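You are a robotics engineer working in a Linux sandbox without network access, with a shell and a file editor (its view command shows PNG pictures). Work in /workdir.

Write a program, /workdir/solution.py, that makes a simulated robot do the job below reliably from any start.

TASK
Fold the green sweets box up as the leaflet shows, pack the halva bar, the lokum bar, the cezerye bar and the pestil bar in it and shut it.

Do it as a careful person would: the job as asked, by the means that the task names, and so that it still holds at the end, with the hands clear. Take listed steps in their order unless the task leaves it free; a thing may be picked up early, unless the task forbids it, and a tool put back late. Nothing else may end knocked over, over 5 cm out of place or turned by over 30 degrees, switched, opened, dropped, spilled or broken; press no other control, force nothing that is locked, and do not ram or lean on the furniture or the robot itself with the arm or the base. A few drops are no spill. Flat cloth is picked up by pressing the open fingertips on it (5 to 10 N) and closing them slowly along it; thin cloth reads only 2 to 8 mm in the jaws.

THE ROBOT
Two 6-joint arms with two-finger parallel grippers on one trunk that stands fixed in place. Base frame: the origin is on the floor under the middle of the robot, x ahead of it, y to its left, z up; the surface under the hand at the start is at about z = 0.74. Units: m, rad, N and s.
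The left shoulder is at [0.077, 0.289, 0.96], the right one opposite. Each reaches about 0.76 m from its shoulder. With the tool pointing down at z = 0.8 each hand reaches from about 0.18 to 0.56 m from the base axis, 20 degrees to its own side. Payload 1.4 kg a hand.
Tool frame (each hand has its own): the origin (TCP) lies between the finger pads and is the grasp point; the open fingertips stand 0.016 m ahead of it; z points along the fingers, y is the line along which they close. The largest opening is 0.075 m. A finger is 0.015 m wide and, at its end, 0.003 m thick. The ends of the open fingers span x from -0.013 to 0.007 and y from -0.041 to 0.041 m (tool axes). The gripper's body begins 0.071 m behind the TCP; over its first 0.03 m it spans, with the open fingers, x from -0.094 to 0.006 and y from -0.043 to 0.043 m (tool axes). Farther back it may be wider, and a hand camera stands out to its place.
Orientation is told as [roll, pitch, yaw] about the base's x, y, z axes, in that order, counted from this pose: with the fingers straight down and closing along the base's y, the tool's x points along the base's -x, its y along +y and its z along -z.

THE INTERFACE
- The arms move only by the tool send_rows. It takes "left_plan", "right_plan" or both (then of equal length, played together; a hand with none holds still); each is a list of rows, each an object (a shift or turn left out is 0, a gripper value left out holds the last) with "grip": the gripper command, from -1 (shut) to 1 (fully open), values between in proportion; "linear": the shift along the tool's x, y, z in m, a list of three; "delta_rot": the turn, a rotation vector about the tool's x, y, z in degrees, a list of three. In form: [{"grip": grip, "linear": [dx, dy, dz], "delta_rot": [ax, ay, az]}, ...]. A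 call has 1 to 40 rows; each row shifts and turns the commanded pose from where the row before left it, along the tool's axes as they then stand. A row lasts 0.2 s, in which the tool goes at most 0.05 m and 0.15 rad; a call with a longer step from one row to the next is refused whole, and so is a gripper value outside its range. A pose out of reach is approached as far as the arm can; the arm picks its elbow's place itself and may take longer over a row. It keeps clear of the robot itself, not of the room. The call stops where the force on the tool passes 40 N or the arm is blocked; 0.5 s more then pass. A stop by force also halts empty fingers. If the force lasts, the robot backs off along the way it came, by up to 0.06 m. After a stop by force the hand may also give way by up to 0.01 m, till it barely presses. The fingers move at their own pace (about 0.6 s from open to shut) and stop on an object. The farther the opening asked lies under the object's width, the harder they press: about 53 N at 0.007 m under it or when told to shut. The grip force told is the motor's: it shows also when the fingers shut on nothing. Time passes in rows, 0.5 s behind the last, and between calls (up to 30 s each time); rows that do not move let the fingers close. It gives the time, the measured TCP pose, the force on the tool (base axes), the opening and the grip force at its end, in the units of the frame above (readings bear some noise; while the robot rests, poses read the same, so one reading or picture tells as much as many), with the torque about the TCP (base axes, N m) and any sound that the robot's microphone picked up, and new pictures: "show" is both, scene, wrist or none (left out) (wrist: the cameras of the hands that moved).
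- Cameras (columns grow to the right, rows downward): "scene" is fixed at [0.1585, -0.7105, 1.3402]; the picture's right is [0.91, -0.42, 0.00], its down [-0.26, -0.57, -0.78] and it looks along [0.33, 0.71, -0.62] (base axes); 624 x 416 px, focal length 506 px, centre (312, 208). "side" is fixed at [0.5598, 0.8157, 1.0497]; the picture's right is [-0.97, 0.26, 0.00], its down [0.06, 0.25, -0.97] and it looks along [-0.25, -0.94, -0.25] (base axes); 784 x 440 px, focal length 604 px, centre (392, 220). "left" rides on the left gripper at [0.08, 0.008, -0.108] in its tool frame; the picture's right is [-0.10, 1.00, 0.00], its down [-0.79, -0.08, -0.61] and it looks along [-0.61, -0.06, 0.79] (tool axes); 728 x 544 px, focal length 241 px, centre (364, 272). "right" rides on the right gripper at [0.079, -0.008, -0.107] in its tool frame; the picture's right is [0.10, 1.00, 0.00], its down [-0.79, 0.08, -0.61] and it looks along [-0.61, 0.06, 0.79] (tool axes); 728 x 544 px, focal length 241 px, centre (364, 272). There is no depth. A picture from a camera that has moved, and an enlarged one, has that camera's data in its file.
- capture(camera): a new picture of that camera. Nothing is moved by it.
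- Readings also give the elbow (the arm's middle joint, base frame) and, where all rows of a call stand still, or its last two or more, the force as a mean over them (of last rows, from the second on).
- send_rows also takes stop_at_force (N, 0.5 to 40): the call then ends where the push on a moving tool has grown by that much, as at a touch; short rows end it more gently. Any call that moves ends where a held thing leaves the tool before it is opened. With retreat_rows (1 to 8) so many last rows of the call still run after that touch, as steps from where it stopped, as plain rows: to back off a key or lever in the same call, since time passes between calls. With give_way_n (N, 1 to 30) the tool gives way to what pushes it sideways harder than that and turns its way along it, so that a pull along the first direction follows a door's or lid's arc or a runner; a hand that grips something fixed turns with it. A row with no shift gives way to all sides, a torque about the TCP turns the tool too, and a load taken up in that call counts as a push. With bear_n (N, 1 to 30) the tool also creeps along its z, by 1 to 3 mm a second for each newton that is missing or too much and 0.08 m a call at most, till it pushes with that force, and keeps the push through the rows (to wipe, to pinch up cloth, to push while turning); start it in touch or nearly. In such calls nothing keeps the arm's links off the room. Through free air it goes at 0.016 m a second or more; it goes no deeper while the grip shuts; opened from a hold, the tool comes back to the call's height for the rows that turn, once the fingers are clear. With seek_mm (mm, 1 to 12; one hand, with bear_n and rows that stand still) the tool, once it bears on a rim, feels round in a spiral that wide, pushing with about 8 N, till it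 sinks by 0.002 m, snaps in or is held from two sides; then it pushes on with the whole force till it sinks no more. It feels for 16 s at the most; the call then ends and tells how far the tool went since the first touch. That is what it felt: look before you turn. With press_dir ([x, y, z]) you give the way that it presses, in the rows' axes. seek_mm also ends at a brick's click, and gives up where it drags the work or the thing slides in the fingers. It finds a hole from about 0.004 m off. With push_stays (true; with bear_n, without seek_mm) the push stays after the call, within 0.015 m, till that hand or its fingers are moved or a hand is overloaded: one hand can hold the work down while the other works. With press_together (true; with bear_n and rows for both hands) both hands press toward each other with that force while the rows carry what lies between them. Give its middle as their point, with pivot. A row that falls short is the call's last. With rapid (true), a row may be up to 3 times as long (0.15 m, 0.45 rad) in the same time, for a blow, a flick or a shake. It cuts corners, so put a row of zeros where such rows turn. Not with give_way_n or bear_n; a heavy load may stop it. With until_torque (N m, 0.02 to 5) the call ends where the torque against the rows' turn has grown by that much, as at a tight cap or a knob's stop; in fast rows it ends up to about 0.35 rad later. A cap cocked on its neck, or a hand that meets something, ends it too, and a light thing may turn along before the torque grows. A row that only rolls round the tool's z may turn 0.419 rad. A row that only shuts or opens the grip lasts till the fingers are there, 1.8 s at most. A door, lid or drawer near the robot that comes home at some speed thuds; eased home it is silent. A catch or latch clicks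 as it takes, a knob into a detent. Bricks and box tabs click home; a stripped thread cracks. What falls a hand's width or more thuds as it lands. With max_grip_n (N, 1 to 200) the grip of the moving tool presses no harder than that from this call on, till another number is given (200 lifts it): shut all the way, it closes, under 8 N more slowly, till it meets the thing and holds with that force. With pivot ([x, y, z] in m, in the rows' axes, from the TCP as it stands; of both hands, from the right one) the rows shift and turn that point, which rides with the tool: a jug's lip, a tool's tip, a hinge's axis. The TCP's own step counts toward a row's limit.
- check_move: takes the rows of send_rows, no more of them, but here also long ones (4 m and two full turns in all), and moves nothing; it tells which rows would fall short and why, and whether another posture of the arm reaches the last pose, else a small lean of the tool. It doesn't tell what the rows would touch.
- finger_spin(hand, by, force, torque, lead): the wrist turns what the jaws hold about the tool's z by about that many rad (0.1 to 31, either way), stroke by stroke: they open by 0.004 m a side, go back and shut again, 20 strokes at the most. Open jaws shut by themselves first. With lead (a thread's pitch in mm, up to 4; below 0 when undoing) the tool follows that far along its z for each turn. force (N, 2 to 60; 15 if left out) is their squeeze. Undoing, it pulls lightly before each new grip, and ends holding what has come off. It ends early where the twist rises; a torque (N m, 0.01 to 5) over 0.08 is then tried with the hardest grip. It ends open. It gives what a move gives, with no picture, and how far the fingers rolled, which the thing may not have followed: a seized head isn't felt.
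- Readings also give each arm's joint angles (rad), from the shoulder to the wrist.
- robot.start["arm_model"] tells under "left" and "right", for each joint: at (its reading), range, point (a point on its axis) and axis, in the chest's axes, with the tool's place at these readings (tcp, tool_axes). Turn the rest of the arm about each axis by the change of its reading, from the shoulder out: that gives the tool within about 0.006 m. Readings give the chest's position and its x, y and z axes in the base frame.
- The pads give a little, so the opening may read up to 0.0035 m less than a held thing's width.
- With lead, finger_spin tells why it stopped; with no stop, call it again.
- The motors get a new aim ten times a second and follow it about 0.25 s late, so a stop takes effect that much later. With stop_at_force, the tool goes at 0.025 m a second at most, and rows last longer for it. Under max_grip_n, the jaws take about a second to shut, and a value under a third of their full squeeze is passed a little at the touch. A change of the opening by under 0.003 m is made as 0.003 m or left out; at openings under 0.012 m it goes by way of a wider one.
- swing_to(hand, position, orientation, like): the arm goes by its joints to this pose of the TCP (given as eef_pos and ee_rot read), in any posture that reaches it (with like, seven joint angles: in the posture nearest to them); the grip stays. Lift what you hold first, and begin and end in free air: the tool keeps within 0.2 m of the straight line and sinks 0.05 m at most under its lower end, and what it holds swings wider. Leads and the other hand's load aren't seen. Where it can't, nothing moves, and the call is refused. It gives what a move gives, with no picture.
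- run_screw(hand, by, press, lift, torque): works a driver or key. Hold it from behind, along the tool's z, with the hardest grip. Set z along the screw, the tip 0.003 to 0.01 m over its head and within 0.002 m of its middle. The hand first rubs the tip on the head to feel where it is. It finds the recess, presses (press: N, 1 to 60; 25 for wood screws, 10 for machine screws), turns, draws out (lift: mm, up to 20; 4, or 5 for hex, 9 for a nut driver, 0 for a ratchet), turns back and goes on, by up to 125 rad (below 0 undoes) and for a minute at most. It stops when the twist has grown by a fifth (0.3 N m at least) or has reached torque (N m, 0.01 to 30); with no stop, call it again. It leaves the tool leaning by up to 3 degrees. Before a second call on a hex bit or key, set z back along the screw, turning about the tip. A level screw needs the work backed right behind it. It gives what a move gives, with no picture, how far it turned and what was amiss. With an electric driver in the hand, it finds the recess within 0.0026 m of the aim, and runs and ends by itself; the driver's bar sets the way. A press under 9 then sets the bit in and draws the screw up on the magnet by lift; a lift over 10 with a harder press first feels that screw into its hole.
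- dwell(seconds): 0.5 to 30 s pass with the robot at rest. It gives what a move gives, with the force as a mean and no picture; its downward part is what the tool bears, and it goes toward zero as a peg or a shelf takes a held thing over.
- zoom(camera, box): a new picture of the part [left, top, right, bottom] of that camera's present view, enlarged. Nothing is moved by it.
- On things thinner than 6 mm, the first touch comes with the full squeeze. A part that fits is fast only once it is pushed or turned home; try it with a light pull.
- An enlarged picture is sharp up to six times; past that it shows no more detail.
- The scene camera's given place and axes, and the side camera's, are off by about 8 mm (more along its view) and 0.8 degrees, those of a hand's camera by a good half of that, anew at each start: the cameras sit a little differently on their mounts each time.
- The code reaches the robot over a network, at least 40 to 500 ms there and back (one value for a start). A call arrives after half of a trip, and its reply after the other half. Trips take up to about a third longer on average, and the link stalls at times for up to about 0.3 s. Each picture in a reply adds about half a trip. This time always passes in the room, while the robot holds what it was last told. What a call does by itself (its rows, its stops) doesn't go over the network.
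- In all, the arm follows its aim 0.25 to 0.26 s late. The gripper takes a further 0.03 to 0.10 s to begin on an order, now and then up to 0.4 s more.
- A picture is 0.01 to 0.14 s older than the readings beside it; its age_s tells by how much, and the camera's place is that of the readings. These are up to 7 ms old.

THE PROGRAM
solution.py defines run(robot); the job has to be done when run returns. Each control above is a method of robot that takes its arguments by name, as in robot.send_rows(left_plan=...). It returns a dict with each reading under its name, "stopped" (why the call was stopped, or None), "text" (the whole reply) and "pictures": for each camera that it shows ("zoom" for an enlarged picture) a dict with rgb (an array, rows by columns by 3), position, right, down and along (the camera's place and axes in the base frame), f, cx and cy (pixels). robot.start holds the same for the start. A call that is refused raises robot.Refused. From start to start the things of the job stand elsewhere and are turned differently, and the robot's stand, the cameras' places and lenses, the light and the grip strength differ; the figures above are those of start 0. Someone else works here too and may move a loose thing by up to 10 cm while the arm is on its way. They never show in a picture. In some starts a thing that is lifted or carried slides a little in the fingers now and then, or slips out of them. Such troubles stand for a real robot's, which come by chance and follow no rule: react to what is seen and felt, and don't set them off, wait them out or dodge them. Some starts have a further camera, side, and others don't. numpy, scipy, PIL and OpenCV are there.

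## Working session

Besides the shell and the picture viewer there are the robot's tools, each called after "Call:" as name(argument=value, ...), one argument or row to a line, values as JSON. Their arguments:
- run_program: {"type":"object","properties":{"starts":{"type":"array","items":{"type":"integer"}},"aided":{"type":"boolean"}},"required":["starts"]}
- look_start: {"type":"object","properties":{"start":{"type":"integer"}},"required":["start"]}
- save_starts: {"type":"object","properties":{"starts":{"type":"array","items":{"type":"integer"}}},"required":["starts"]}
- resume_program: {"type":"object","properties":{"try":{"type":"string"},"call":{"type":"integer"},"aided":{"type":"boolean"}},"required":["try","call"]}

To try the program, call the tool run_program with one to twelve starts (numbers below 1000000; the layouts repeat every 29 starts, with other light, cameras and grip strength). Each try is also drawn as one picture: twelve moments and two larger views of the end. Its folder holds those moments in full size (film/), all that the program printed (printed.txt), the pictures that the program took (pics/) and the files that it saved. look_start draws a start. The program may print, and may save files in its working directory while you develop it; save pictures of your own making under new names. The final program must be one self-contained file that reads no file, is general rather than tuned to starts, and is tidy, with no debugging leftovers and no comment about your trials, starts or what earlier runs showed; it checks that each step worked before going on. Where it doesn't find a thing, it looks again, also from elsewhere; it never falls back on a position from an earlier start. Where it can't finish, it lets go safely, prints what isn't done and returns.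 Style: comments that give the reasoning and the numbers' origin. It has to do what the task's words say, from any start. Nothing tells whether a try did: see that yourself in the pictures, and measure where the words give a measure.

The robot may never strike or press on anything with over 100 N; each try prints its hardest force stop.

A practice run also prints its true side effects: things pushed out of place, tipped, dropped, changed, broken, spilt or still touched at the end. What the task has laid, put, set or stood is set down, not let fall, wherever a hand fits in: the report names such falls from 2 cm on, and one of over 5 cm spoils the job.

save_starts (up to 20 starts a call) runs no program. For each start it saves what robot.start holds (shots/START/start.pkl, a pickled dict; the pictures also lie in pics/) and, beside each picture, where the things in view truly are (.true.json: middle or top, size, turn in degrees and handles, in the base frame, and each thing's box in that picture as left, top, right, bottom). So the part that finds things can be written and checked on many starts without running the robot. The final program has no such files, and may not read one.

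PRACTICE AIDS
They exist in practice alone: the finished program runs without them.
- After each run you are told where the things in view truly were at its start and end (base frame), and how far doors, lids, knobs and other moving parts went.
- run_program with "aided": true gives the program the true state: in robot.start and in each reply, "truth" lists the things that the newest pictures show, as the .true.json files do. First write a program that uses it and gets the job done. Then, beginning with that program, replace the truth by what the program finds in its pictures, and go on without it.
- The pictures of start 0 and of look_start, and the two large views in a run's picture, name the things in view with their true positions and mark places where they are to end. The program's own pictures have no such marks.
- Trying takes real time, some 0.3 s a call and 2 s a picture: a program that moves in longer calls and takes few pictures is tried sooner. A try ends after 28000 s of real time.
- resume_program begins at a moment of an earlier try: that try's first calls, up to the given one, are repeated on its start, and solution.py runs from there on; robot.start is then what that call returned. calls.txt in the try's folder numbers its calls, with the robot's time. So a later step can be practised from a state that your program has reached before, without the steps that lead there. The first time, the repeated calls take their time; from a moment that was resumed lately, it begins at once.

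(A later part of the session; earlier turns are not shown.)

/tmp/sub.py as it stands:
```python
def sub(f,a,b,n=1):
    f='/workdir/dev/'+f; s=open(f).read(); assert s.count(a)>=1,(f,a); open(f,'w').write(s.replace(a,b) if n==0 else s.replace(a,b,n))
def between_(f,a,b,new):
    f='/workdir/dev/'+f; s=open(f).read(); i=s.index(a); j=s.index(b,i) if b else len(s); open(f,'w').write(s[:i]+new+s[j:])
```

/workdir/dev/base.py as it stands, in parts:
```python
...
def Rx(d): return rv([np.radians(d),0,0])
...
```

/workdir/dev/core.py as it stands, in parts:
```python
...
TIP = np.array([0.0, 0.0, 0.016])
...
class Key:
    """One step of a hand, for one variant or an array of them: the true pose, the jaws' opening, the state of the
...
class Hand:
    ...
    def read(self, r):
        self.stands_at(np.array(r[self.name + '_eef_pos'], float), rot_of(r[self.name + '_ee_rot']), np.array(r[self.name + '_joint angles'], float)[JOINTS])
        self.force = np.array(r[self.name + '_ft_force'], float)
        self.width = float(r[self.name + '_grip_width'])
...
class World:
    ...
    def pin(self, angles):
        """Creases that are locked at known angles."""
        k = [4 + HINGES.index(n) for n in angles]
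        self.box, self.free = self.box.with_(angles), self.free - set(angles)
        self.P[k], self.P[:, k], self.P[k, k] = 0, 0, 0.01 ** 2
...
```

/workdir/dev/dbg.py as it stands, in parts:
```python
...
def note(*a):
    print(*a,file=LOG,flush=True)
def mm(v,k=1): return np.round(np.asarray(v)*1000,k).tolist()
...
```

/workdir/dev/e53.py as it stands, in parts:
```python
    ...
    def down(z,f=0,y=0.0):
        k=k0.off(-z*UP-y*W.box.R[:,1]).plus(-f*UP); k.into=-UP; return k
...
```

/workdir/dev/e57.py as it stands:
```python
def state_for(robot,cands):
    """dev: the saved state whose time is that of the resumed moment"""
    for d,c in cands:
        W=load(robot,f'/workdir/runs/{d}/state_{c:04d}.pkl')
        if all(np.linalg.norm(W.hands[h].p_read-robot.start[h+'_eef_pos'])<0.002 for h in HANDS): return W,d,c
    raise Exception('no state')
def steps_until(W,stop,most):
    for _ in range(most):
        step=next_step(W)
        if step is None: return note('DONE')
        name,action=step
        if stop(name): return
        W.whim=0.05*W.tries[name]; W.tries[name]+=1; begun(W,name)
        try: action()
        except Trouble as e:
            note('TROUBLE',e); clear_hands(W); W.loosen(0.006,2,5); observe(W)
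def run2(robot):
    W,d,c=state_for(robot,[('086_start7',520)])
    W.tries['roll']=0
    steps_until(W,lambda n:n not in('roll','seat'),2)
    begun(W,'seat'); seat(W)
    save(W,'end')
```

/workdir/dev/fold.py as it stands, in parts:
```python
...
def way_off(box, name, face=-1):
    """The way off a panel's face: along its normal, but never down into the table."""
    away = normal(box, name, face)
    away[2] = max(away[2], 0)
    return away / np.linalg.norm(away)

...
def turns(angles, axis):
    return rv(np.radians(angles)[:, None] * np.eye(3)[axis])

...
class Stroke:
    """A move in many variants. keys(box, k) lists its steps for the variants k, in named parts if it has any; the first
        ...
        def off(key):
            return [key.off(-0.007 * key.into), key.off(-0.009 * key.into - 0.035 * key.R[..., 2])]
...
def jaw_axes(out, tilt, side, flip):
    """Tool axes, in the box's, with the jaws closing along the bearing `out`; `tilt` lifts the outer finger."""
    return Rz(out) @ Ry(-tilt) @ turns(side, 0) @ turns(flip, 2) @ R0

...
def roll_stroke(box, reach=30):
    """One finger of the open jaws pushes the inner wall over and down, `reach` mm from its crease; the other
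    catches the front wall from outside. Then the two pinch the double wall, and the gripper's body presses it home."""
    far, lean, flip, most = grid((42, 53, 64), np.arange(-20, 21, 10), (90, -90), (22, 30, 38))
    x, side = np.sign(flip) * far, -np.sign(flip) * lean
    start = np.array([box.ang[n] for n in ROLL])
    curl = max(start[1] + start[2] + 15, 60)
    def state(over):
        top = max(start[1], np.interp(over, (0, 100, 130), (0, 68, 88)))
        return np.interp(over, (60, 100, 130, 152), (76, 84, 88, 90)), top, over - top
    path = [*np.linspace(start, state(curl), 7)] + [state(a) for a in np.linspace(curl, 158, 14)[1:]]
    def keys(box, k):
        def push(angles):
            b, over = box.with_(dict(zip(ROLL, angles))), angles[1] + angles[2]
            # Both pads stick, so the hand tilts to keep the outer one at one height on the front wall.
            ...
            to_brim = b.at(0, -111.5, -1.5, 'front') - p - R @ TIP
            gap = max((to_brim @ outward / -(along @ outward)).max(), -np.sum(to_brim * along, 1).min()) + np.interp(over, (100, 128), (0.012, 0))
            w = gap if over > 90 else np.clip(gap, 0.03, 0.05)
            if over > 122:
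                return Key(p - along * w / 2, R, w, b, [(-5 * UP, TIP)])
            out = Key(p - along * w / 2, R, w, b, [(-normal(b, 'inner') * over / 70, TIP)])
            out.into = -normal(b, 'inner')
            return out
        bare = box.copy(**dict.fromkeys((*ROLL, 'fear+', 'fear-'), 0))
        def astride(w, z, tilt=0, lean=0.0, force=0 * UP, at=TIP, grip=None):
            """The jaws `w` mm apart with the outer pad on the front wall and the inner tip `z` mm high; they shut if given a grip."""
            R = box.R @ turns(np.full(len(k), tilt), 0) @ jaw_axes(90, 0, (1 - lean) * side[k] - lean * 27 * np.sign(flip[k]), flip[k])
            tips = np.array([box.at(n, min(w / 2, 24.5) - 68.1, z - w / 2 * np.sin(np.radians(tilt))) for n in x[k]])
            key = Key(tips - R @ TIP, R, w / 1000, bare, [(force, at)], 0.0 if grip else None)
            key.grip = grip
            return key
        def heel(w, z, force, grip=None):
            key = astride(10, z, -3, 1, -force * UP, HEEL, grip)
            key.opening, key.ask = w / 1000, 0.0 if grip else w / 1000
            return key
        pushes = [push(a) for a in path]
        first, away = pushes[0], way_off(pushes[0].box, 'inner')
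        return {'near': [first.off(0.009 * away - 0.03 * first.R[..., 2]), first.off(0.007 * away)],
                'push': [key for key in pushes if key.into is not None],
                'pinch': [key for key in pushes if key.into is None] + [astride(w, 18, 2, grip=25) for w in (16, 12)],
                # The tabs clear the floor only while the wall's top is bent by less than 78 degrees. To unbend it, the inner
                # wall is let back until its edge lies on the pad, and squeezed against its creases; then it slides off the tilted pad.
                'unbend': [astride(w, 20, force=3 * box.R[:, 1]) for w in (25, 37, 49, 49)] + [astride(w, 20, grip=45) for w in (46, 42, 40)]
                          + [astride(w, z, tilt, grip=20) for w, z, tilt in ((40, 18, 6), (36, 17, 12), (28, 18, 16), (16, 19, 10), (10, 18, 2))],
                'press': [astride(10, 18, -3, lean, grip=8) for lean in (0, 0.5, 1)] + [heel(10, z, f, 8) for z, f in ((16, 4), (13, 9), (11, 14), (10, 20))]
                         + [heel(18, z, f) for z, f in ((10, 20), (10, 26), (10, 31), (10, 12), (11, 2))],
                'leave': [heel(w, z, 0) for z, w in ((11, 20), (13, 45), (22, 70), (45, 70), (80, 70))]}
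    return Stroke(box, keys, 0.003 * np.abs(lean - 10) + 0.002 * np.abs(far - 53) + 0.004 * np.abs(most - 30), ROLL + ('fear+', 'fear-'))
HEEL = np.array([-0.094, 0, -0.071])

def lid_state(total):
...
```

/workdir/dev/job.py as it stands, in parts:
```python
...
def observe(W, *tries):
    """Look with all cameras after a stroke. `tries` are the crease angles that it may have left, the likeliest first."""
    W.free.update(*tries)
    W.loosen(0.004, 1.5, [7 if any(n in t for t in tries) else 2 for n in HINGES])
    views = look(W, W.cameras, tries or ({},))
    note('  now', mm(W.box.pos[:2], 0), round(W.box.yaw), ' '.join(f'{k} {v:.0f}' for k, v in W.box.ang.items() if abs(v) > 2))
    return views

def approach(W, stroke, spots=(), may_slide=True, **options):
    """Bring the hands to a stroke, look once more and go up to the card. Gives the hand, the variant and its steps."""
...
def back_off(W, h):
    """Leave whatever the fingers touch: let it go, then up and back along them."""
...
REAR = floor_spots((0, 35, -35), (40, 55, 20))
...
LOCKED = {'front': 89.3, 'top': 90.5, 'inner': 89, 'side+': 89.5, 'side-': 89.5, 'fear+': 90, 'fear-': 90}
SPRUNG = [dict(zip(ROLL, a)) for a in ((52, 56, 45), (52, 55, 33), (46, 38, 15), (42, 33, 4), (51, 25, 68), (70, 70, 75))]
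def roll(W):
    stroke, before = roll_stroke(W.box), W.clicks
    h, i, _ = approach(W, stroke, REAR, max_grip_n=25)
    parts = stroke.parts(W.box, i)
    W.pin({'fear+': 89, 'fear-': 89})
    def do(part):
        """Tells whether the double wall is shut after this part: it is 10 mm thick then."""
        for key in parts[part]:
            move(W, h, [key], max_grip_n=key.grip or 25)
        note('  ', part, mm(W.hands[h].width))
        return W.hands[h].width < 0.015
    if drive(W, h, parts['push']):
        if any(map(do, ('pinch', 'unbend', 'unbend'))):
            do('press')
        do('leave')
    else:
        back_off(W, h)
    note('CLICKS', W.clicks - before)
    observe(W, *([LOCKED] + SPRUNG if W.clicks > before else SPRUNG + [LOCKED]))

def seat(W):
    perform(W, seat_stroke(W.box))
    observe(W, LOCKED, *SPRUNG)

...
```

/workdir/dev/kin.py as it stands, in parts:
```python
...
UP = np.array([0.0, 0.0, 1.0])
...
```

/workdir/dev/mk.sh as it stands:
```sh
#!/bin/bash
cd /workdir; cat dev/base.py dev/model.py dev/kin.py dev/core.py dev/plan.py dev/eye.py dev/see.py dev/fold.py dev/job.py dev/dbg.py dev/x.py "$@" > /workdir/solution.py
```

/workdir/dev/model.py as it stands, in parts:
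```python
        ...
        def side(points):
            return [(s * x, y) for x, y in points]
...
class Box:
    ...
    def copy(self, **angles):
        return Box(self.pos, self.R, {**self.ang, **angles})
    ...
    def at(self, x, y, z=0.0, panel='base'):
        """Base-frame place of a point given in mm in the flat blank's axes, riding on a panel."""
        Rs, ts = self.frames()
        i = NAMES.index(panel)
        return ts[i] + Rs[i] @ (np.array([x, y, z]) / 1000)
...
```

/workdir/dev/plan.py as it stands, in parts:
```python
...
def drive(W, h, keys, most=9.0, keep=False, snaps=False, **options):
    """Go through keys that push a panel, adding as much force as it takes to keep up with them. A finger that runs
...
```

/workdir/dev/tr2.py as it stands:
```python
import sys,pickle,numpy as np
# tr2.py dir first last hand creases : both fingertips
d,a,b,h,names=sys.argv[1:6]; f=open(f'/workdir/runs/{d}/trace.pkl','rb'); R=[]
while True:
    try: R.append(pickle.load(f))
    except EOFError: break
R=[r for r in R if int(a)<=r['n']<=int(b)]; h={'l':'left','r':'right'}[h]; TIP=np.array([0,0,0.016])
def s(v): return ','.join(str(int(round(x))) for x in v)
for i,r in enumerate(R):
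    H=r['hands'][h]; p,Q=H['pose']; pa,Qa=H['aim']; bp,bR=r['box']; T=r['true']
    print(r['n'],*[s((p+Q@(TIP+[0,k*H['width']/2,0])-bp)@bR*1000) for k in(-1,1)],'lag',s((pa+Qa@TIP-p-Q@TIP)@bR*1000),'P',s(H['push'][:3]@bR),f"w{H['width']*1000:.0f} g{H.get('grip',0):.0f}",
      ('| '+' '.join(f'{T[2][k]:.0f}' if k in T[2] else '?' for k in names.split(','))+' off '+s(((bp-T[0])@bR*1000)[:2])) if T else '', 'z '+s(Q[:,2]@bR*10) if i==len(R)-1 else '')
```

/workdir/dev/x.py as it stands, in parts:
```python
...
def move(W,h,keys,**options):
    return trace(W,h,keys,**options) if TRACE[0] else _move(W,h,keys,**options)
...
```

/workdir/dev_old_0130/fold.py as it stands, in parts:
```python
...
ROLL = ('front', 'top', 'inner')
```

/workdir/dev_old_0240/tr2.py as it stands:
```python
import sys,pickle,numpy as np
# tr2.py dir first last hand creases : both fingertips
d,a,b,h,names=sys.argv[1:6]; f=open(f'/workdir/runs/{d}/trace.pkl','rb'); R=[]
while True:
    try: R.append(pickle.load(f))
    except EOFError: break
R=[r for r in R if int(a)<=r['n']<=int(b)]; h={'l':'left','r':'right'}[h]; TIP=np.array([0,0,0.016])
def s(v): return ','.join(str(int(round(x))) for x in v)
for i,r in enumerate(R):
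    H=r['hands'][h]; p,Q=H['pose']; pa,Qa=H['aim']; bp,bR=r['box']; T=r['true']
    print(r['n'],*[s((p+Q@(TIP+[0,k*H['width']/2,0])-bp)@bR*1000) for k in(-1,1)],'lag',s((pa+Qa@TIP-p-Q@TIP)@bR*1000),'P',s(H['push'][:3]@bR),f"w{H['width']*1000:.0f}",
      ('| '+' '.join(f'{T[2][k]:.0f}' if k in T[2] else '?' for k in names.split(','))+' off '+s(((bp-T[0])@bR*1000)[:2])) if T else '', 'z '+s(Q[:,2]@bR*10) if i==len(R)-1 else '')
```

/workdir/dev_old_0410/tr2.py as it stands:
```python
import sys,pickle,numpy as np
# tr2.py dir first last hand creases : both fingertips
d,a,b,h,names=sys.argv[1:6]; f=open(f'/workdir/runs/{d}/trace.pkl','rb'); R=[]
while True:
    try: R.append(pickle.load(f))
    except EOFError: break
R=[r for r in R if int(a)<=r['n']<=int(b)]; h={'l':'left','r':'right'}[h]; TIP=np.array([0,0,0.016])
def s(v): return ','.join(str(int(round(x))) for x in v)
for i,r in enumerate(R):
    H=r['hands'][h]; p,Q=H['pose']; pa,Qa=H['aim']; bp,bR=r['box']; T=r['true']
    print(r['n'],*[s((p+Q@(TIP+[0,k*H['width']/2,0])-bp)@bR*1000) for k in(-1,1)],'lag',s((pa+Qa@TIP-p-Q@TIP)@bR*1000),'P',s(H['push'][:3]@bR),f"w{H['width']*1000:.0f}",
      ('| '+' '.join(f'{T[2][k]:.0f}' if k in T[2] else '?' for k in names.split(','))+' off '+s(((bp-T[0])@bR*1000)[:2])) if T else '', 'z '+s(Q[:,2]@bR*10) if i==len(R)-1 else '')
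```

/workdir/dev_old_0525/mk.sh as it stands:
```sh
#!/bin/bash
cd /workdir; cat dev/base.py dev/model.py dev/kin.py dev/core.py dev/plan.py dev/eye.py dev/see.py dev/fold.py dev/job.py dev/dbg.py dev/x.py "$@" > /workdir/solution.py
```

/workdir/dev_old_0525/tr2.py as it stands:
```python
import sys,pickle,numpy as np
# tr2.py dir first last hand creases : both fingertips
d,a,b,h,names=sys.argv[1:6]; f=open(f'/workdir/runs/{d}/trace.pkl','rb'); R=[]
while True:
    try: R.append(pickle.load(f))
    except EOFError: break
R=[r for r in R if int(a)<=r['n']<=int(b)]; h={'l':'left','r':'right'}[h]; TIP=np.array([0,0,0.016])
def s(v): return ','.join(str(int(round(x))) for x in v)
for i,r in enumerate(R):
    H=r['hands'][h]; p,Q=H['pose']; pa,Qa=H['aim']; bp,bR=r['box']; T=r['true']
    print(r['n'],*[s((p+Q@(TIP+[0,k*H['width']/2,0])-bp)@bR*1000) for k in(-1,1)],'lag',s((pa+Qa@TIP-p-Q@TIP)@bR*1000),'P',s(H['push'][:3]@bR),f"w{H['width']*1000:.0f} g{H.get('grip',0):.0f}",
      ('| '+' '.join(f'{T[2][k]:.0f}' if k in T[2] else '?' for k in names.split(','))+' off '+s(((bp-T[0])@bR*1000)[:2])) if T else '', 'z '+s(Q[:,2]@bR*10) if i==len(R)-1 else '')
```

```bash
cd /workdir; cat runs/091_start7/log.txt | cut -c1-200; python3 dev/tr2.py 091_start7 540 575 r front,top,inner
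```

```text
STEP roll #1 call 520 t 924 real 1 cpu 0
SLIDE 0.51 [-0.051  0.044 -2.704]
READY right 63 1.21
look 526 r 152/197 off [9.0, -1.0, 1.0] 0 top 29/38 inner 9/2
look 542 lrss 886/1152 off [9.0, 1.0, 1.0] 0 top 24/38 inner 11/2
  now [371.0, -132.0] -5 front 43 top 24 inner 11 side+ 82 fear+ 89 bear+ 89 side- 84 fear- 88 bear- 88
READY right 52 1.01
look 548 l 162/190 off [9.0, -1.0, 1.0] 0 front 43/40 top 23/38 inner 12/2
look 551 r 164/201 off [9.0, -1.0, 1.0] 0 top 26/38 inner 10/2
STOP stopped in row 2 (right hand): the held thing left the tool; the comma [[-0.1, 1.1, 3.5], [0.6, -0.2, 1.4]]
STOP stopped in row 2 (right hand): the held thing left the tool; the comma [[-0.6, 2.3, 4.1], [0.3, 0.0, 0.8]]
   pinch 19.8
STOP stopped in row 2 (right hand): the held thing left the tool; the comma [[-1.0, 1.9, 3.7], [-0.1, -0.7, 0.4]]
   unbend 13.9
   press 18.5
   leave 69.5
CLICKS 0
look 613 lrss 521/714 off [9.0, 0.0, 1.0] 0 top 64/56 inner 70/56 fear- 92/88
  now [371.0, -134.0] -5 front 55 top 64 inner 70 side+ 84 fear+ 86 bear+ 90 side- 85 fear- 92 bear- 88
STEP roll #2 call 616 t 1076 real 182 cpu 10
READY right 82 0.98
  SEARCH same 0.51 0.55
look 619 r 89/174 off [9.0, -1.0, 1.0] -1 top 64/56 inner 70/56 fear- 92/88
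STOP stopped in row 2 (right hand): the force on the tool passed its limit  [[0.3, 1.5, 2.7], [0.4, -2.4, 1.9]]
   pinch 0.0
STOP stopped in row 2 (right hand): the force on the tool passed its limit  [[0.5, 0.1, -0.1], [0.6, 0.0, 3.9]]
   press 17.6
   leave 70.4
CLICKS 0
  SCAN ('front', 'top', 'inner') [41. 60. 47.] [20. 21. 84.] 111 120
  SEARCH moved 0.69 0.69
look 666 lrss 546/787 off [10.0, -1.0, 1.0] 0 front 21/16 top 27/56 inner 82/57
  now [398.0, -86.0] -12 front 21 top 27 inner 82 side+ 81 fear+ 89 bear+ 90 side- 84 fear- 89 bear- 89
STEP seat #0 call 669 t 1154 real 287 cpu 17
READY right 1252 1.11
look 675 r 221/251 off [9.0, 1.0, 1.0] 0 front 21/16 top 26/56 inner 83/57
  SCAN ('front', 'top', 'inner') [50. 55. 44.] [10. 40. 75.] 193 413
look 684 lrss 955/1234 off [9.0, 1.0, 1.0] 0 front 16/13 top 36/56 inner 74/56
  now [397.0, -84.0] -12 front 16 top 36 inner 74 side+ 83 fear+ 90 bear+ 91 side- 83 fear- 88 bear- 89
STEP end call 687 t 1194 real 322 cpu 24
540 -134,45,59 -168,47,59 lag 0,1,0 P 0,0,0 w34 g0 | 40 38 2 off 59,-44 
541 -135,47,73 -168,48,73 lag 1,0,1 P 0,0,0 w34 g0 | 40 38 2 off 59,-44 
546 -47,-168,73 -47,-139,90 lag 0,1,1 P 0,0,0 w34 g0 | 40 38 2 off 9,1 
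547 -46,-168,73 -46,-139,90 lag -1,1,1 P 0,0,0 w34 g0 | 40 38 2 off 9,1 
549 -48,-166,73 -48,-137,90 lag -1,1,1 P 0,0,0 w34 g0 | 40 38 2 off 9,0 
550 -48,-166,73 -47,-137,90 lag -1,1,1 P 0,0,0 w34 g0 | 40 38 2 off 9,0 
552 -51,-157,62 -51,-128,78 lag 1,0,0 P 0,0,0 w34 g0 | 40 38 2 off 9,-1 
553 -54,-149,48 -54,-120,65 lag 1,0,0 P 0,0,0 w34 g0 | 40 38 1 off 9,-1 
554 -54,-141,48 -54,-112,65 lag 1,-1,0 P 0,1,0 w33 g0 | 41 38 2 off 9,-1 
555 -54,-131,52 -54,-103,68 lag 1,-1,0 P 0,1,0 w33 g0 | 48 39 2 off 9,0 
556 -53,-126,54 -53,-94,72 lag 0,1,1 P 0,1,0 w36 g0 | 54 41 2 off 9,0 
557 -53,-117,57 -53,-85,75 lag 0,1,-1 P 0,1,0 w36 g0 | 60 41 2 off 9,0 
558 -53,-111,55 -53,-75,76 lag 0,1,0 P 0,1,0 w42 g0 | 65 46 2 off 9,0 
559 -53,-104,53 -53,-64,76 lag 0,0,-1 P 0,1,0 w45 g0 | 72 47 3 off 9,0 
560 -52,-96,50 -52,-54,74 lag -1,0,-1 P 0,1,0 w48 g0 | 77 51 4 off 9,0 
561 -52,-91,47 -52,-49,71 lag -1,-1,-2 P 0,1,-1 w48 g0 | 80 54 4 off 9,0 
562 -52,-85,43 -52,-44,67 lag -1,-2,-2 P 0,1,-1 w48 g0 | 82 60 6 off 9,0 
563 -51,-83,38 -52,-41,63 lag -1,-1,-3 P 0,1,-2 w48 g1 | 82 66 8 off 9,0 
564 -52,-81,32 -52,-37,58 lag -1,-2,-3 P 0,0,-3 w52 g0 | 85 70 9 off 9,0 
565 -52,-79,25 -52,-35,51 lag 0,-2,-2 P -1,0,-3 w52 g1 | 86 80 10 off 9,0 
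566 -52,-78,21 -52,-33,47 lag -1,-1,-2 P -1,0,-4 w52 g1 | 88 86 10 off 9,0 
567 -52,-75,18 -52,-34,42 lag -1,0,-3 P -1,-1,-4 w48 g1 | 87 92 10 off 9,0 
568 -52,-72,18 -52,-35,39 lag -1,0,-4 P -1,-1,-5 w42 g1 | 86 95 13 off 9,0 
569 -52,-72,18 -52,-35,38 lag -1,0,-4 P -1,-1,-6 w42 g1 | 87 95 14 off 9,0 
570 -53,-71,18 -52,-34,38 lag 0,-1,-4 P -1,-1,-6 w42 g2 | 87 95 14 off 9,0 
571 -53,-72,17 -53,-34,37 lag 0,0,-3 P -1,0,-7 w42 g1 | 87 95 16 off 9,0 
572 -52,-68,19 -53,-36,33 lag -1,0,-4 P 0,0,-5 w35 g7 | 87 91 30 off 9,0 
573 -56,-66,21 -56,-35,30 lag 1,0,-5 P 0,0,-5 w32 g3 | 87 93 36 off 12,-3 
574 -54,-68,21 -54,-37,30 lag 0,0,-5 P 0,0,-5 w32 g3 | 87 93 36 off 10,0 
575 -57,-65,20 -57,-37,27 lag 1,-1,-4 P 0,0,-5 w29 g3 | 88 92 46 off 13,-3 z -2,2,-10
```

```bash
cd /workdir; python3 dev/tr2.py 091_start7 575 660 r front,top,inner
```

```text
575 -57,-65,20 -57,-37,27 lag 1,-1,-4 P 0,0,-5 w29 g3 | 88 92 46 off 13,-3 
576 -54,-67,20 -54,-40,27 lag 1,-1,-4 P 0,0,-5 w29 g4 | 88 92 46 off 10,0 
577 -53,-67,17 -53,-42,21 lag 0,-1,-1 P 0,0,-5 w25 g3 | 88 92 56 off 10,0 
578 -53,-67,14 -53,-45,16 lag 0,-1,2 P 0,0,-5 w22 g3 | 89 97 60 off 10,0 
579 -54,-67,15 -54,-47,16 lag 1,-2,2 P 0,0,-2 w20 g26 | 89 96 62 off 10,0 
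580 -54,-66,17 -54,-46,19 lag 1,-4,0 P 0,0,0 w20 g26 | 89 96 63 off 10,0 
581 -53,-67,17 -53,-48,19 lag 0,-4,0 P 0,0,0 w20 g25 | 89 95 64 off 10,0 
582 -54,-65,19 -54,-40,19 lag 1,-3,1 P 0,3,0 w25 g3 | 89 94 56 off 10,0 
583 -52,-65,20 -52,-30,21 lag 0,-2,-1 P 0,3,0 w35 g3 | 90 86 50 off 10,0 
584 -53,-64,21 -52,-24,21 lag 0,0,-1 P 0,3,0 w40 g6 | 91 72 61 off 10,0 
585 -56,-65,22 -56,-15,22 lag 1,-1,-2 P 0,3,0 w49 g2 | 88 71 48 off 13,-3 
586 -54,-67,22 -54,-18,22 lag 1,-1,-2 P 0,3,0 w49 g3 | 88 71 48 off 10,-1 
587 -54,-62,21 -54,-44,21 lag 2,9,-1 P 0,0,0 w18 g31 | 91 85 76 off 10,-1 
588 -55,-62,21 -55,-45,21 lag 2,6,-1 P 0,0,0 w17 g37 | 91 81 82 off 10,-1 
589 -55,-62,21 -55,-45,21 lag 2,5,-1 P 0,0,0 w17 g36 | 91 80 83 off 10,-1 
590 -55,-63,20 -55,-49,21 lag 1,8,-5 P 0,0,0 w14 g18 | 89 78 91 off 10,-1 
591 -55,-63,19 -55,-50,21 lag 2,6,-7 P 0,0,0 w14 g17 | 89 77 92 off 10,-1 
592 -55,-64,17 -55,-49,21 lag 2,2,-5 P 0,0,0 w15 g22 | 89 77 92 off 10,-1 
593 -55,-66,18 -55,-52,20 lag 3,-2,-2 P 0,0,0 w14 g18 | 89 77 92 off 10,-1 
594 -54,-66,20 -54,-52,21 lag 2,-3,-3 P 0,0,0 w14 g17 | 89 76 93 off 10,-1 
595 -55,-66,21 -55,-51,20 lag 2,-4,-2 P 0,0,0 w15 g11 | 89 76 94 off 10,-1 
596 -56,-64,22 -56,-50,22 lag 3,-6,-4 P 0,0,0 w14 g9 | 90 72 97 off 10,-1 
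597 -56,-64,23 -56,-50,23 lag 3,-6,-5 P 0,0,0 w14 g9 | 90 72 97 off 10,-1 
598 -55,-65,21 -55,-50,21 lag 2,-5,-5 P 0,0,-4 w14 g9 | 90 72 97 off 10,-1 
599 -54,-66,21 -54,-51,21 lag 1,-4,-8 P 0,0,-9 w14 g9 | 90 73 97 off 10,-1 
600 -55,-66,21 -55,-52,20 lag 2,-4,-9 P 0,0,-14 w14 g9 | 90 73 97 off 10,-1 
601 -56,-67,18 -56,-53,18 lag 3,-3,-8 P 0,0,-20 w14 g8 | 90 73 96 off 10,-1 
602 -56,-71,19 -56,-53,18 lag 3,-1,-8 P 0,0,-20 w18 g0 | 89 75 95 off 10,-1 
603 -58,-72,18 -58,-53,17 lag 6,0,-8 P 0,0,-26 w18 g0 | 89 75 95 off 10,-1 
604 -59,-72,18 -59,-53,17 lag 6,-1,-7 P 0,0,-31 w18 g0 | 89 76 94 off 10,-1 
605 -55,-69,21 -55,-51,20 lag 2,-3,-11 P 0,0,-12 w18 g0 | 89 76 94 off 11,-1 
606 -55,-71,23 -55,-52,22 lag 2,-2,-11 P 0,0,-2 w18 g0 | 89 76 94 off 10,-1 
607 -55,-70,23 -55,-52,22 lag 2,-2,-11 P 0,0,0 w18 g0 | 89 76 94 off 10,0 
608 -54,-87,20 -54,-42,17 lag 1,1,-6 P 0,0,0 w45 g0 | 90 90 65 off 10,0 
609 -58,-94,24 -56,-25,22 lag 4,-3,-2 P 0,0,0 w70 g0 | 86 74 62 off 10,0 
610 -50,-96,42 -50,-26,39 lag -3,-2,4 P 0,0,0 w70 g0 | 80 60 60 off 10,0 
611 -48,-99,64 -49,-29,60 lag -4,1,4 P 0,0,0 w70 g0 | 52 56 56 off 10,-1 
612 -52,-93,80 -52,-24,78 lag -1,-5,1 P 0,0,0 w70 g0 | 52 56 56 off 10,-1 
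617 -49,-77,79 -49,-43,78 lag -1,-6,0 P 0,0,0 w34 g0 | 52 56 56 off 10,1 
618 -52,-95,55 -53,-66,73 lag -7,-6,3 P 0,0,0 w34 g0 | 52 56 56 off 10,1 
620 -59,-93,37 -59,-64,54 lag -3,0,7 P 0,0,0 w34 g0 | 53 55 56 off 9,0 
621 -59,-91,37 -59,-64,53 lag -6,6,-6 P 0,0,0 w31 g0 | 54 55 56 off 9,0 
622 -59,-91,37 -59,-64,53 lag -5,6,-6 P 0,0,0 w31 g2 | 54 55 56 off 9,0 
623 -59,-91,37 -59,-64,52 lag -5,6,-6 P 0,0,0 w31 g1 | 54 55 56 off 9,0 
624 -60,-91,37 -60,-64,52 lag -4,6,-6 P 0,0,0 w31 g1 | 54 55 56 off 9,0 
625 -62,-98,30 -62,-70,45 lag -2,11,-5 P 0,0,-5 w31 g2 | 42 68 56 off 9,-1 
626 -63,-97,30 -62,-70,44 lag -1,15,-7 P 0,0,-5 w31 g2 | 42 68 56 off 9,0 
627 -63,-95,32 -62,-70,45 lag -4,20,-12 P 0,0,-5 w29 g2 | 43 63 61 off 11,-2 
628 -73,-61,28 -71,-37,45 lag 8,-12,-13 P 0,0,-5 w29 g4 | 58 62 60 off 15,-21 
629 -74,-54,29 -72,-30,45 lag 8,-17,-16 P 0,0,-5 w29 g5 | 59 62 59 off 16,-27 
630 -72,-56,34 -72,-28,45 lag 8,-15,-20 P 0,0,-5 w30 g16 | 60 56 65 off 16,-27 
631 -72,-56,39 -72,-28,46 lag 9,-13,-23 P 0,0,-5 w29 g13 | 60 58 64 off 16,-27 
632 -73,-56,39 -72,-28,46 lag 8,-14,-24 P 0,0,-5 w29 g12 | 60 58 63 off 16,-27 
633 -73,-56,39 -72,-28,46 lag 8,-14,-24 P 0,0,-5 w29 g12 | 60 58 63 off 16,-27 
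634 -72,-56,39 -72,-28,45 lag 8,-14,-24 P 0,0,-5 w29 g22 | 60 58 63 off 16,-27 
635 -73,-56,39 -72,-28,45 lag 9,-14,-25 P 0,0,-5 w29 g22 | 60 58 63 off 16,-27 
636 -73,-56,39 -72,-28,45 lag 9,-14,-25 P 0,0,-5 w29 g21 | 60 58 63 off 16,-27 
637 -73,-56,39 -72,-28,45 lag 9,-15,-25 P 0,0,-5 w29 g21 | 60 58 63 off 16,-27 
638 -72,-56,39 -72,-28,45 lag 8,-15,-25 P 0,0,-5 w29 g21 | 60 58 63 off 16,-27 
639 -73,-56,39 -72,-28,45 lag 8,-15,-25 P 0,0,-5 w29 g21 | 60 58 63 off 16,-27 
640 -73,-56,40 -72,-28,45 lag 8,-15,-25 P 0,0,-5 w29 g20 | 60 58 63 off 16,-27 
641 -73,-55,40 -72,-27,45 lag 8,-16,-25 P 0,0,-5 w29 g26 | 60 57 64 off 16,-27 
642 -73,-56,40 -72,-27,45 lag 8,-16,-25 P 0,0,-5 w29 g27 | 60 57 64 off 16,-27 
643 -73,-55,40 -72,-27,45 lag 8,-16,-25 P 0,0,-5 w28 g26 | 60 57 64 off 16,-27 
644 -73,-55,40 -72,-27,45 lag 9,-16,-26 P 0,0,-5 w28 g26 | 61 57 64 off 16,-27 
645 -75,-55,43 -75,-37,45 lag 11,-13,-27 P 0,0,-2 w18 g11 | 54 72 49 off 16,-27 
646 -78,-61,27 -78,-61,27 lag 14,1,-9 P 0,0,0 w0 g42 | 11 79 65 off 16,-27 
647 -77,-63,13 -77,-63,13 lag 13,2,5 P 0,0,0 w0 g43 | -0 83 87 off 16,-27 
648 -79,-62,12 -79,-62,12 lag 15,-1,6 P 0,0,0 w0 g43 | -0 86 87 off 16,-27 
649 -79,-63,16 -79,-63,16 lag 16,0,2 P 0,0,0 w0 g42 | -0 82 82 off 16,-27 
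650 -77,-63,25 -77,-63,25 lag 13,0,-7 P 0,0,0 w0 g43 | 0 72 72 off 6,-30 
651 -75,-63,23 -75,-63,23 lag 11,0,-6 P 0,0,-4 w0 g42 | 0 72 72 off 6,-30 
652 -76,-64,22 -76,-64,22 lag 12,1,-9 P 0,0,-9 w0 g42 | 0 73 72 off 6,-29 
653 -76,-64,21 -76,-64,21 lag 12,1,-10 P 0,0,-14 w0 g42 | 0 73 72 off 6,-29 
654 -80,-65,19 -80,-65,19 lag 16,2,-9 P 0,0,-20 w0 g42 | 0 73 72 off 6,-29 
655 -81,-81,21 -80,-63,20 lag 17,10,-11 P 0,0,-20 w18 g0 | 0 73 72 off 5,-30 
656 -81,-81,21 -81,-64,20 lag 17,9,-10 P 0,0,-26 w18 g0 | 0 73 72 off 5,-30 
657 -78,-79,26 -78,-61,25 lag 14,7,-16 P 0,0,-31 w18 g0 | 0 73 72 off 5,-30 
658 -77,-79,25 -77,-62,23 lag 13,8,-14 P 0,0,-12 w17 g0 | 0 72 72 off 5,-30 
659 -76,-81,26 -76,-64,24 lag 12,9,-14 P 0,0,-2 w18 g0 | 0 72 72 off 5,-30 
660 -76,-83,26 -76,-63,24 lag 12,9,-14 P 0,0,0 w20 g0 | 1 72 72 off 5,-30 z -5,-1,-9
```

```bash
cd /workdir; python3 - <<'E'
exec(open('/tmp/sub.py').read())
between_('fold.py',"        bare = box.copy(**dict.fromkeys((*ROLL","    return Stroke(box, keys, 0.003 * np.abs(lean - 10)",'''        bare = box.copy(**dict.fromkeys((*ROLL, 'fear+', 'fear-'), 0))
        def astride(w, z, tilt=0, lean=0.0, force=0 * UP, at=TIP, grip=None):
            """The jaws `w` mm apart, their tips `z` mm high and the outer pad on the front wall's brim; they shut if given a grip."""
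            R = box.R @ turns(np.full(len(k), tilt), 0) @ jaw_axes(90, 0, (1 - lean) * side[k] - lean * 27 * np.sign(flip[k]), flip[k])
            tips = np.array([box.at(n, *(Rx(tilt) @ (0, w / 2, z - 45))[1:] + (-68.1, 45)) for n in x[k]])
            key = Key(tips - R @ TIP, R, w / 1000, bare, [(force, at)], 0.0 if grip else None)
            key.grip = grip
            return key
        def heel(w, z, force, grip=None):
            key = astride(12, z, -3, 1, -force * UP, HEEL, grip)
            key.opening, key.ask = w / 1000, 0.0 if grip else w / 1000
            return key
        pushes = [push(a) for a in path]
        first, away = pushes[0], way_off(pushes[0].box, 'inner')
        return {'near': [first.off(0.009 * away - 0.03 * first.R[..., 2]), first.off(0.007 * away)],
                'push': [key for key in pushes if key.into is not None],
                'pinch': [key for key in pushes if key.into is None] + [astride(w, 18, tilt, grip=25) for w, tilt in ((16, 2), (12, -1), (11, -3))],
                # The tabs clear the floor only while the wall's top is bent by less than 72 degrees. To unbend that, the
                # inner wall is let back until it is level, squeezed by its edge against its creases, and turned down.
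                'unbend': [astride(w, z, force=2 * box.R[:, 1]) for w, z in ((25, 20), (40, 22), (50, 24), (60, 28), (60, 30))]
                          + [astride(w, 30, tilt, grip=45) for w, tilt in ((52, 0), (48, 0), (47, -6), (46, -12), (46, -17), (46, -17))]
                          + [astride(62, z, tilt) for z, tilt in ((30, -14), (30, -7), (50, 0))],
                'press': [astride(11, 18, -3, lean, grip=14) for lean in (0, 0.5, 1)] + [heel(10, z, f, 14) for z, f in ((16, 4), (13, 9), (11, 14), (10, 20))]
                         + [heel(18, z, f) for z, f in ((10, 20), (10, 26), (10, 31), (10, 12), (11, 2))]
                         + [heel(w, z, 0) for z, w in ((11, 20), (13, 45), (22, 70), (45, 70))],
                'leave': [astride(70, 85, 0, 0.5).off(-0.02 * box.R[:, 1])]}
''')
sub('fold.py','''    start = np.array([box.ang[n] for n in ROLL])
    curl = max(''','''    # The pictures tell the two creases apart only roughly, so the hand sets out from no more than what they can have kept.
    start = np.array([box.ang[n] for n in ROLL])
    start = np.r_[min(start[0], 52), start[1:] * 95 / max(start[1:].sum(), 95)]
    curl = max(''')
between_('job.py','def roll(W):',"def seat(W)",'''def roll(W):
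    stroke, before = roll_stroke(W.box), W.clicks
    h, i, _ = approach(W, stroke, REAR, max_grip_n=25)
    parts, part = stroke.parts(W.box, i), None
    W.pin({'fear+': 89, 'fear-': 89})
    def do(part):
        for key in parts[part]:
            move(W, h, [key], max_grip_n=key.grip or 25)
        note('  ', part, mm(W.hands[h].width))
    if drive(W, h, parts['push']):
        do('pinch')
        # The double wall is 10 mm thick.
        part = 'press' if W.hands[h].width < 0.0135 else 'unbend'
        do(part)
        do('leave')
    else:
        back_off(W, h)
    note('CLICKS', W.clicks - before)
    observe(W, *([LOCKED] + SPRUNG if W.clicks > before else SPRUNG + [LOCKED]))

''')
sub('job.py','((52, 56, 45), (52, 55, 33), (46, 38, 15), (42, 33, 4), (51, 25, 68), (70, 70, 75))','((52, 25, 62), (52, 56, 50), (52, 55, 30), (46, 38, 15), (42, 33, 4))')
E
dev/mk.sh dev/e57.py
```

```text
(no output)
```

Call:
resume_program(
  try="086_start7",
  call=520,
  aided=true,
)

```text
start 7: the program ran to its end; ended at 1134 s after 137 calls; force stops 0; side effects: none; picture: runs/092_start7/film.png
truly, at the start (base frame, m): green sweets box middle [0.394, -0.186, 0.741], turned 9.0 degrees; halva bar middle [0.297, 0.228, 0.749], turned 61.0 degrees; green sweets box inside top [0.394, -0.184, 0.743], turned 9.0 degrees; lokum bar middle [0.627, 0.201, 0.749], turned -118.0 degrees; cezerye bar middle [0.319, -0.429, 0.749], turned -13.0 degrees; pestil bar middle [0.487, -0.405, 0.749], turned -77.0 degrees; green sweets box left lid wing middle [0.259, -0.029, 0.741], turned to 0.0 degrees (shut 90.0, open 0.0); green sweets box lid middle [0.367, -0.015, 0.741], turned to -0.0 degrees (shut 90.0, open 0.0); green sweets box lid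 flap middle [0.354, 0.064, 0.741], turned to 0.0 degrees (shut 90.0, open 0.0); green sweets box left back ear middle [0.263, -0.117, 0.741], turned to 0.0 degrees (shut 90.0, open 0.0); green sweets box back wall middle [0.38, -0.098, 0.741], turned to -0.0 degrees (shut 90.0, open 0.0); green sweets box left front ear middle [0.291, -0.295, 0.741], turned to -0.0 degrees (shut 90.0, open 0.0); green sweets box left side middle [0.276, -0.205, 0.741], turned to 0.0 degrees (shut 90.0, open 0.0); green sweets box front wall middle [0.408, -0.274, 0.741], turned to -0.0 degrees (shut 90.0, open 0.0); green sweets box wall top middle [0.412, -0.299, 0.741], turned to -0.0 degrees (shut 90.0, open 0.0); green sweets box inner wall middle [0.416, -0.324, 0.741], turned to 0.0 degrees (shut 90.0, open 0.0)
truly, at the end (base frame, m): green sweets box middle [0.418, -0.177, 0.742], turned -1.0 degrees; halva bar middle [0.297, 0.228, 0.749], turned 61.0 degrees; green sweets box inside top [0.418, -0.175, 0.743], turned -1.0 degrees; lokum bar middle [0.627, 0.201, 0.749], turned -118.0 degrees; cezerye bar middle [0.319, -0.429, 0.749], turned -13.0 degrees; pestil bar middle [0.487, -0.405, 0.749], turned -77.0 degrees; green sweets box wall top middle [0.416, -0.24, 0.786], turned to 92.7 degrees (shut 90.0, open 0.0); green sweets box inner wall middle [0.417, -0.236, 0.764], turned to 86.4 degrees (shut 90.0, open 0.0); green sweets box front wall middle [0.416, -0.243, 0.764], turned to 89.4 degrees (shut 90.0, open 0.0); green sweets box right back ear middle [0.49, -0.115, 0.764], turned to 90.6 degrees (shut 90.0, open 0.0); green sweets box left side middle [0.321, -0.175, 0.764], turned to 89.5 degrees (shut 90.0, open 0.0); green sweets box right side middle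 [0.514, -0.178, 0.764], turned to 89.5 degrees (shut 90.0, open 0.0); green sweets box back wall middle [0.419, -0.087, 0.742], turned to -0.0 degrees (shut 90.0, open 0.0); green sweets box left back ear middle [0.347, -0.111, 0.764], turned to 88.3 degrees (shut 90.0, open 0.0); green sweets box lid middle [0.421, -0.003, 0.742], turned to 0.0 degrees (shut 90.0, open 0.0); green sweets box right lid wing middle [0.529, -0.002, 0.742], turned to 0.3 degrees (shut 90.0, open 0.0)
truly, parts that move: green sweets box left lid wing turns from 90 (shut) to 0 (open) degrees: 0 at the start, 0 to 0 on the way, 0 at the end; green sweets box lid turns from 90 (shut) to 0 (open) degrees: -0 at the start, -0.3 to 0.2 on the way, 0 at the end; green sweets box lid flap turns from 90 (shut) to 0 (open) degrees: 0 at the start, 0 to 0 on the way, 0 at the end; green sweets box left back ear turns from 90 (shut) to 0 (open) degrees: 0 at the start, 0 to 88.3 on the way, 88.3 at the end; green sweets box back wall turns from 90 (shut) to 0 (open) degrees: -0 at the start, -0.5 to 2.6 on the way, -0 at the end; green sweets box left front ear turns from 90 (shut) to 0 (open) degrees: -0 at the start, -0 to 96.1 on the way, 89.6 at the end; green sweets box left side turns from 90 (shut) to 0 (open) degrees: 0 at the start, 0 to 90.5 on the way, 89.5 at the end; green sweets box front wall turns from 90 (shut) to 0 (open) degrees: -0 at the start, -0 to 90.8 on the way, 89.4 at the end
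```

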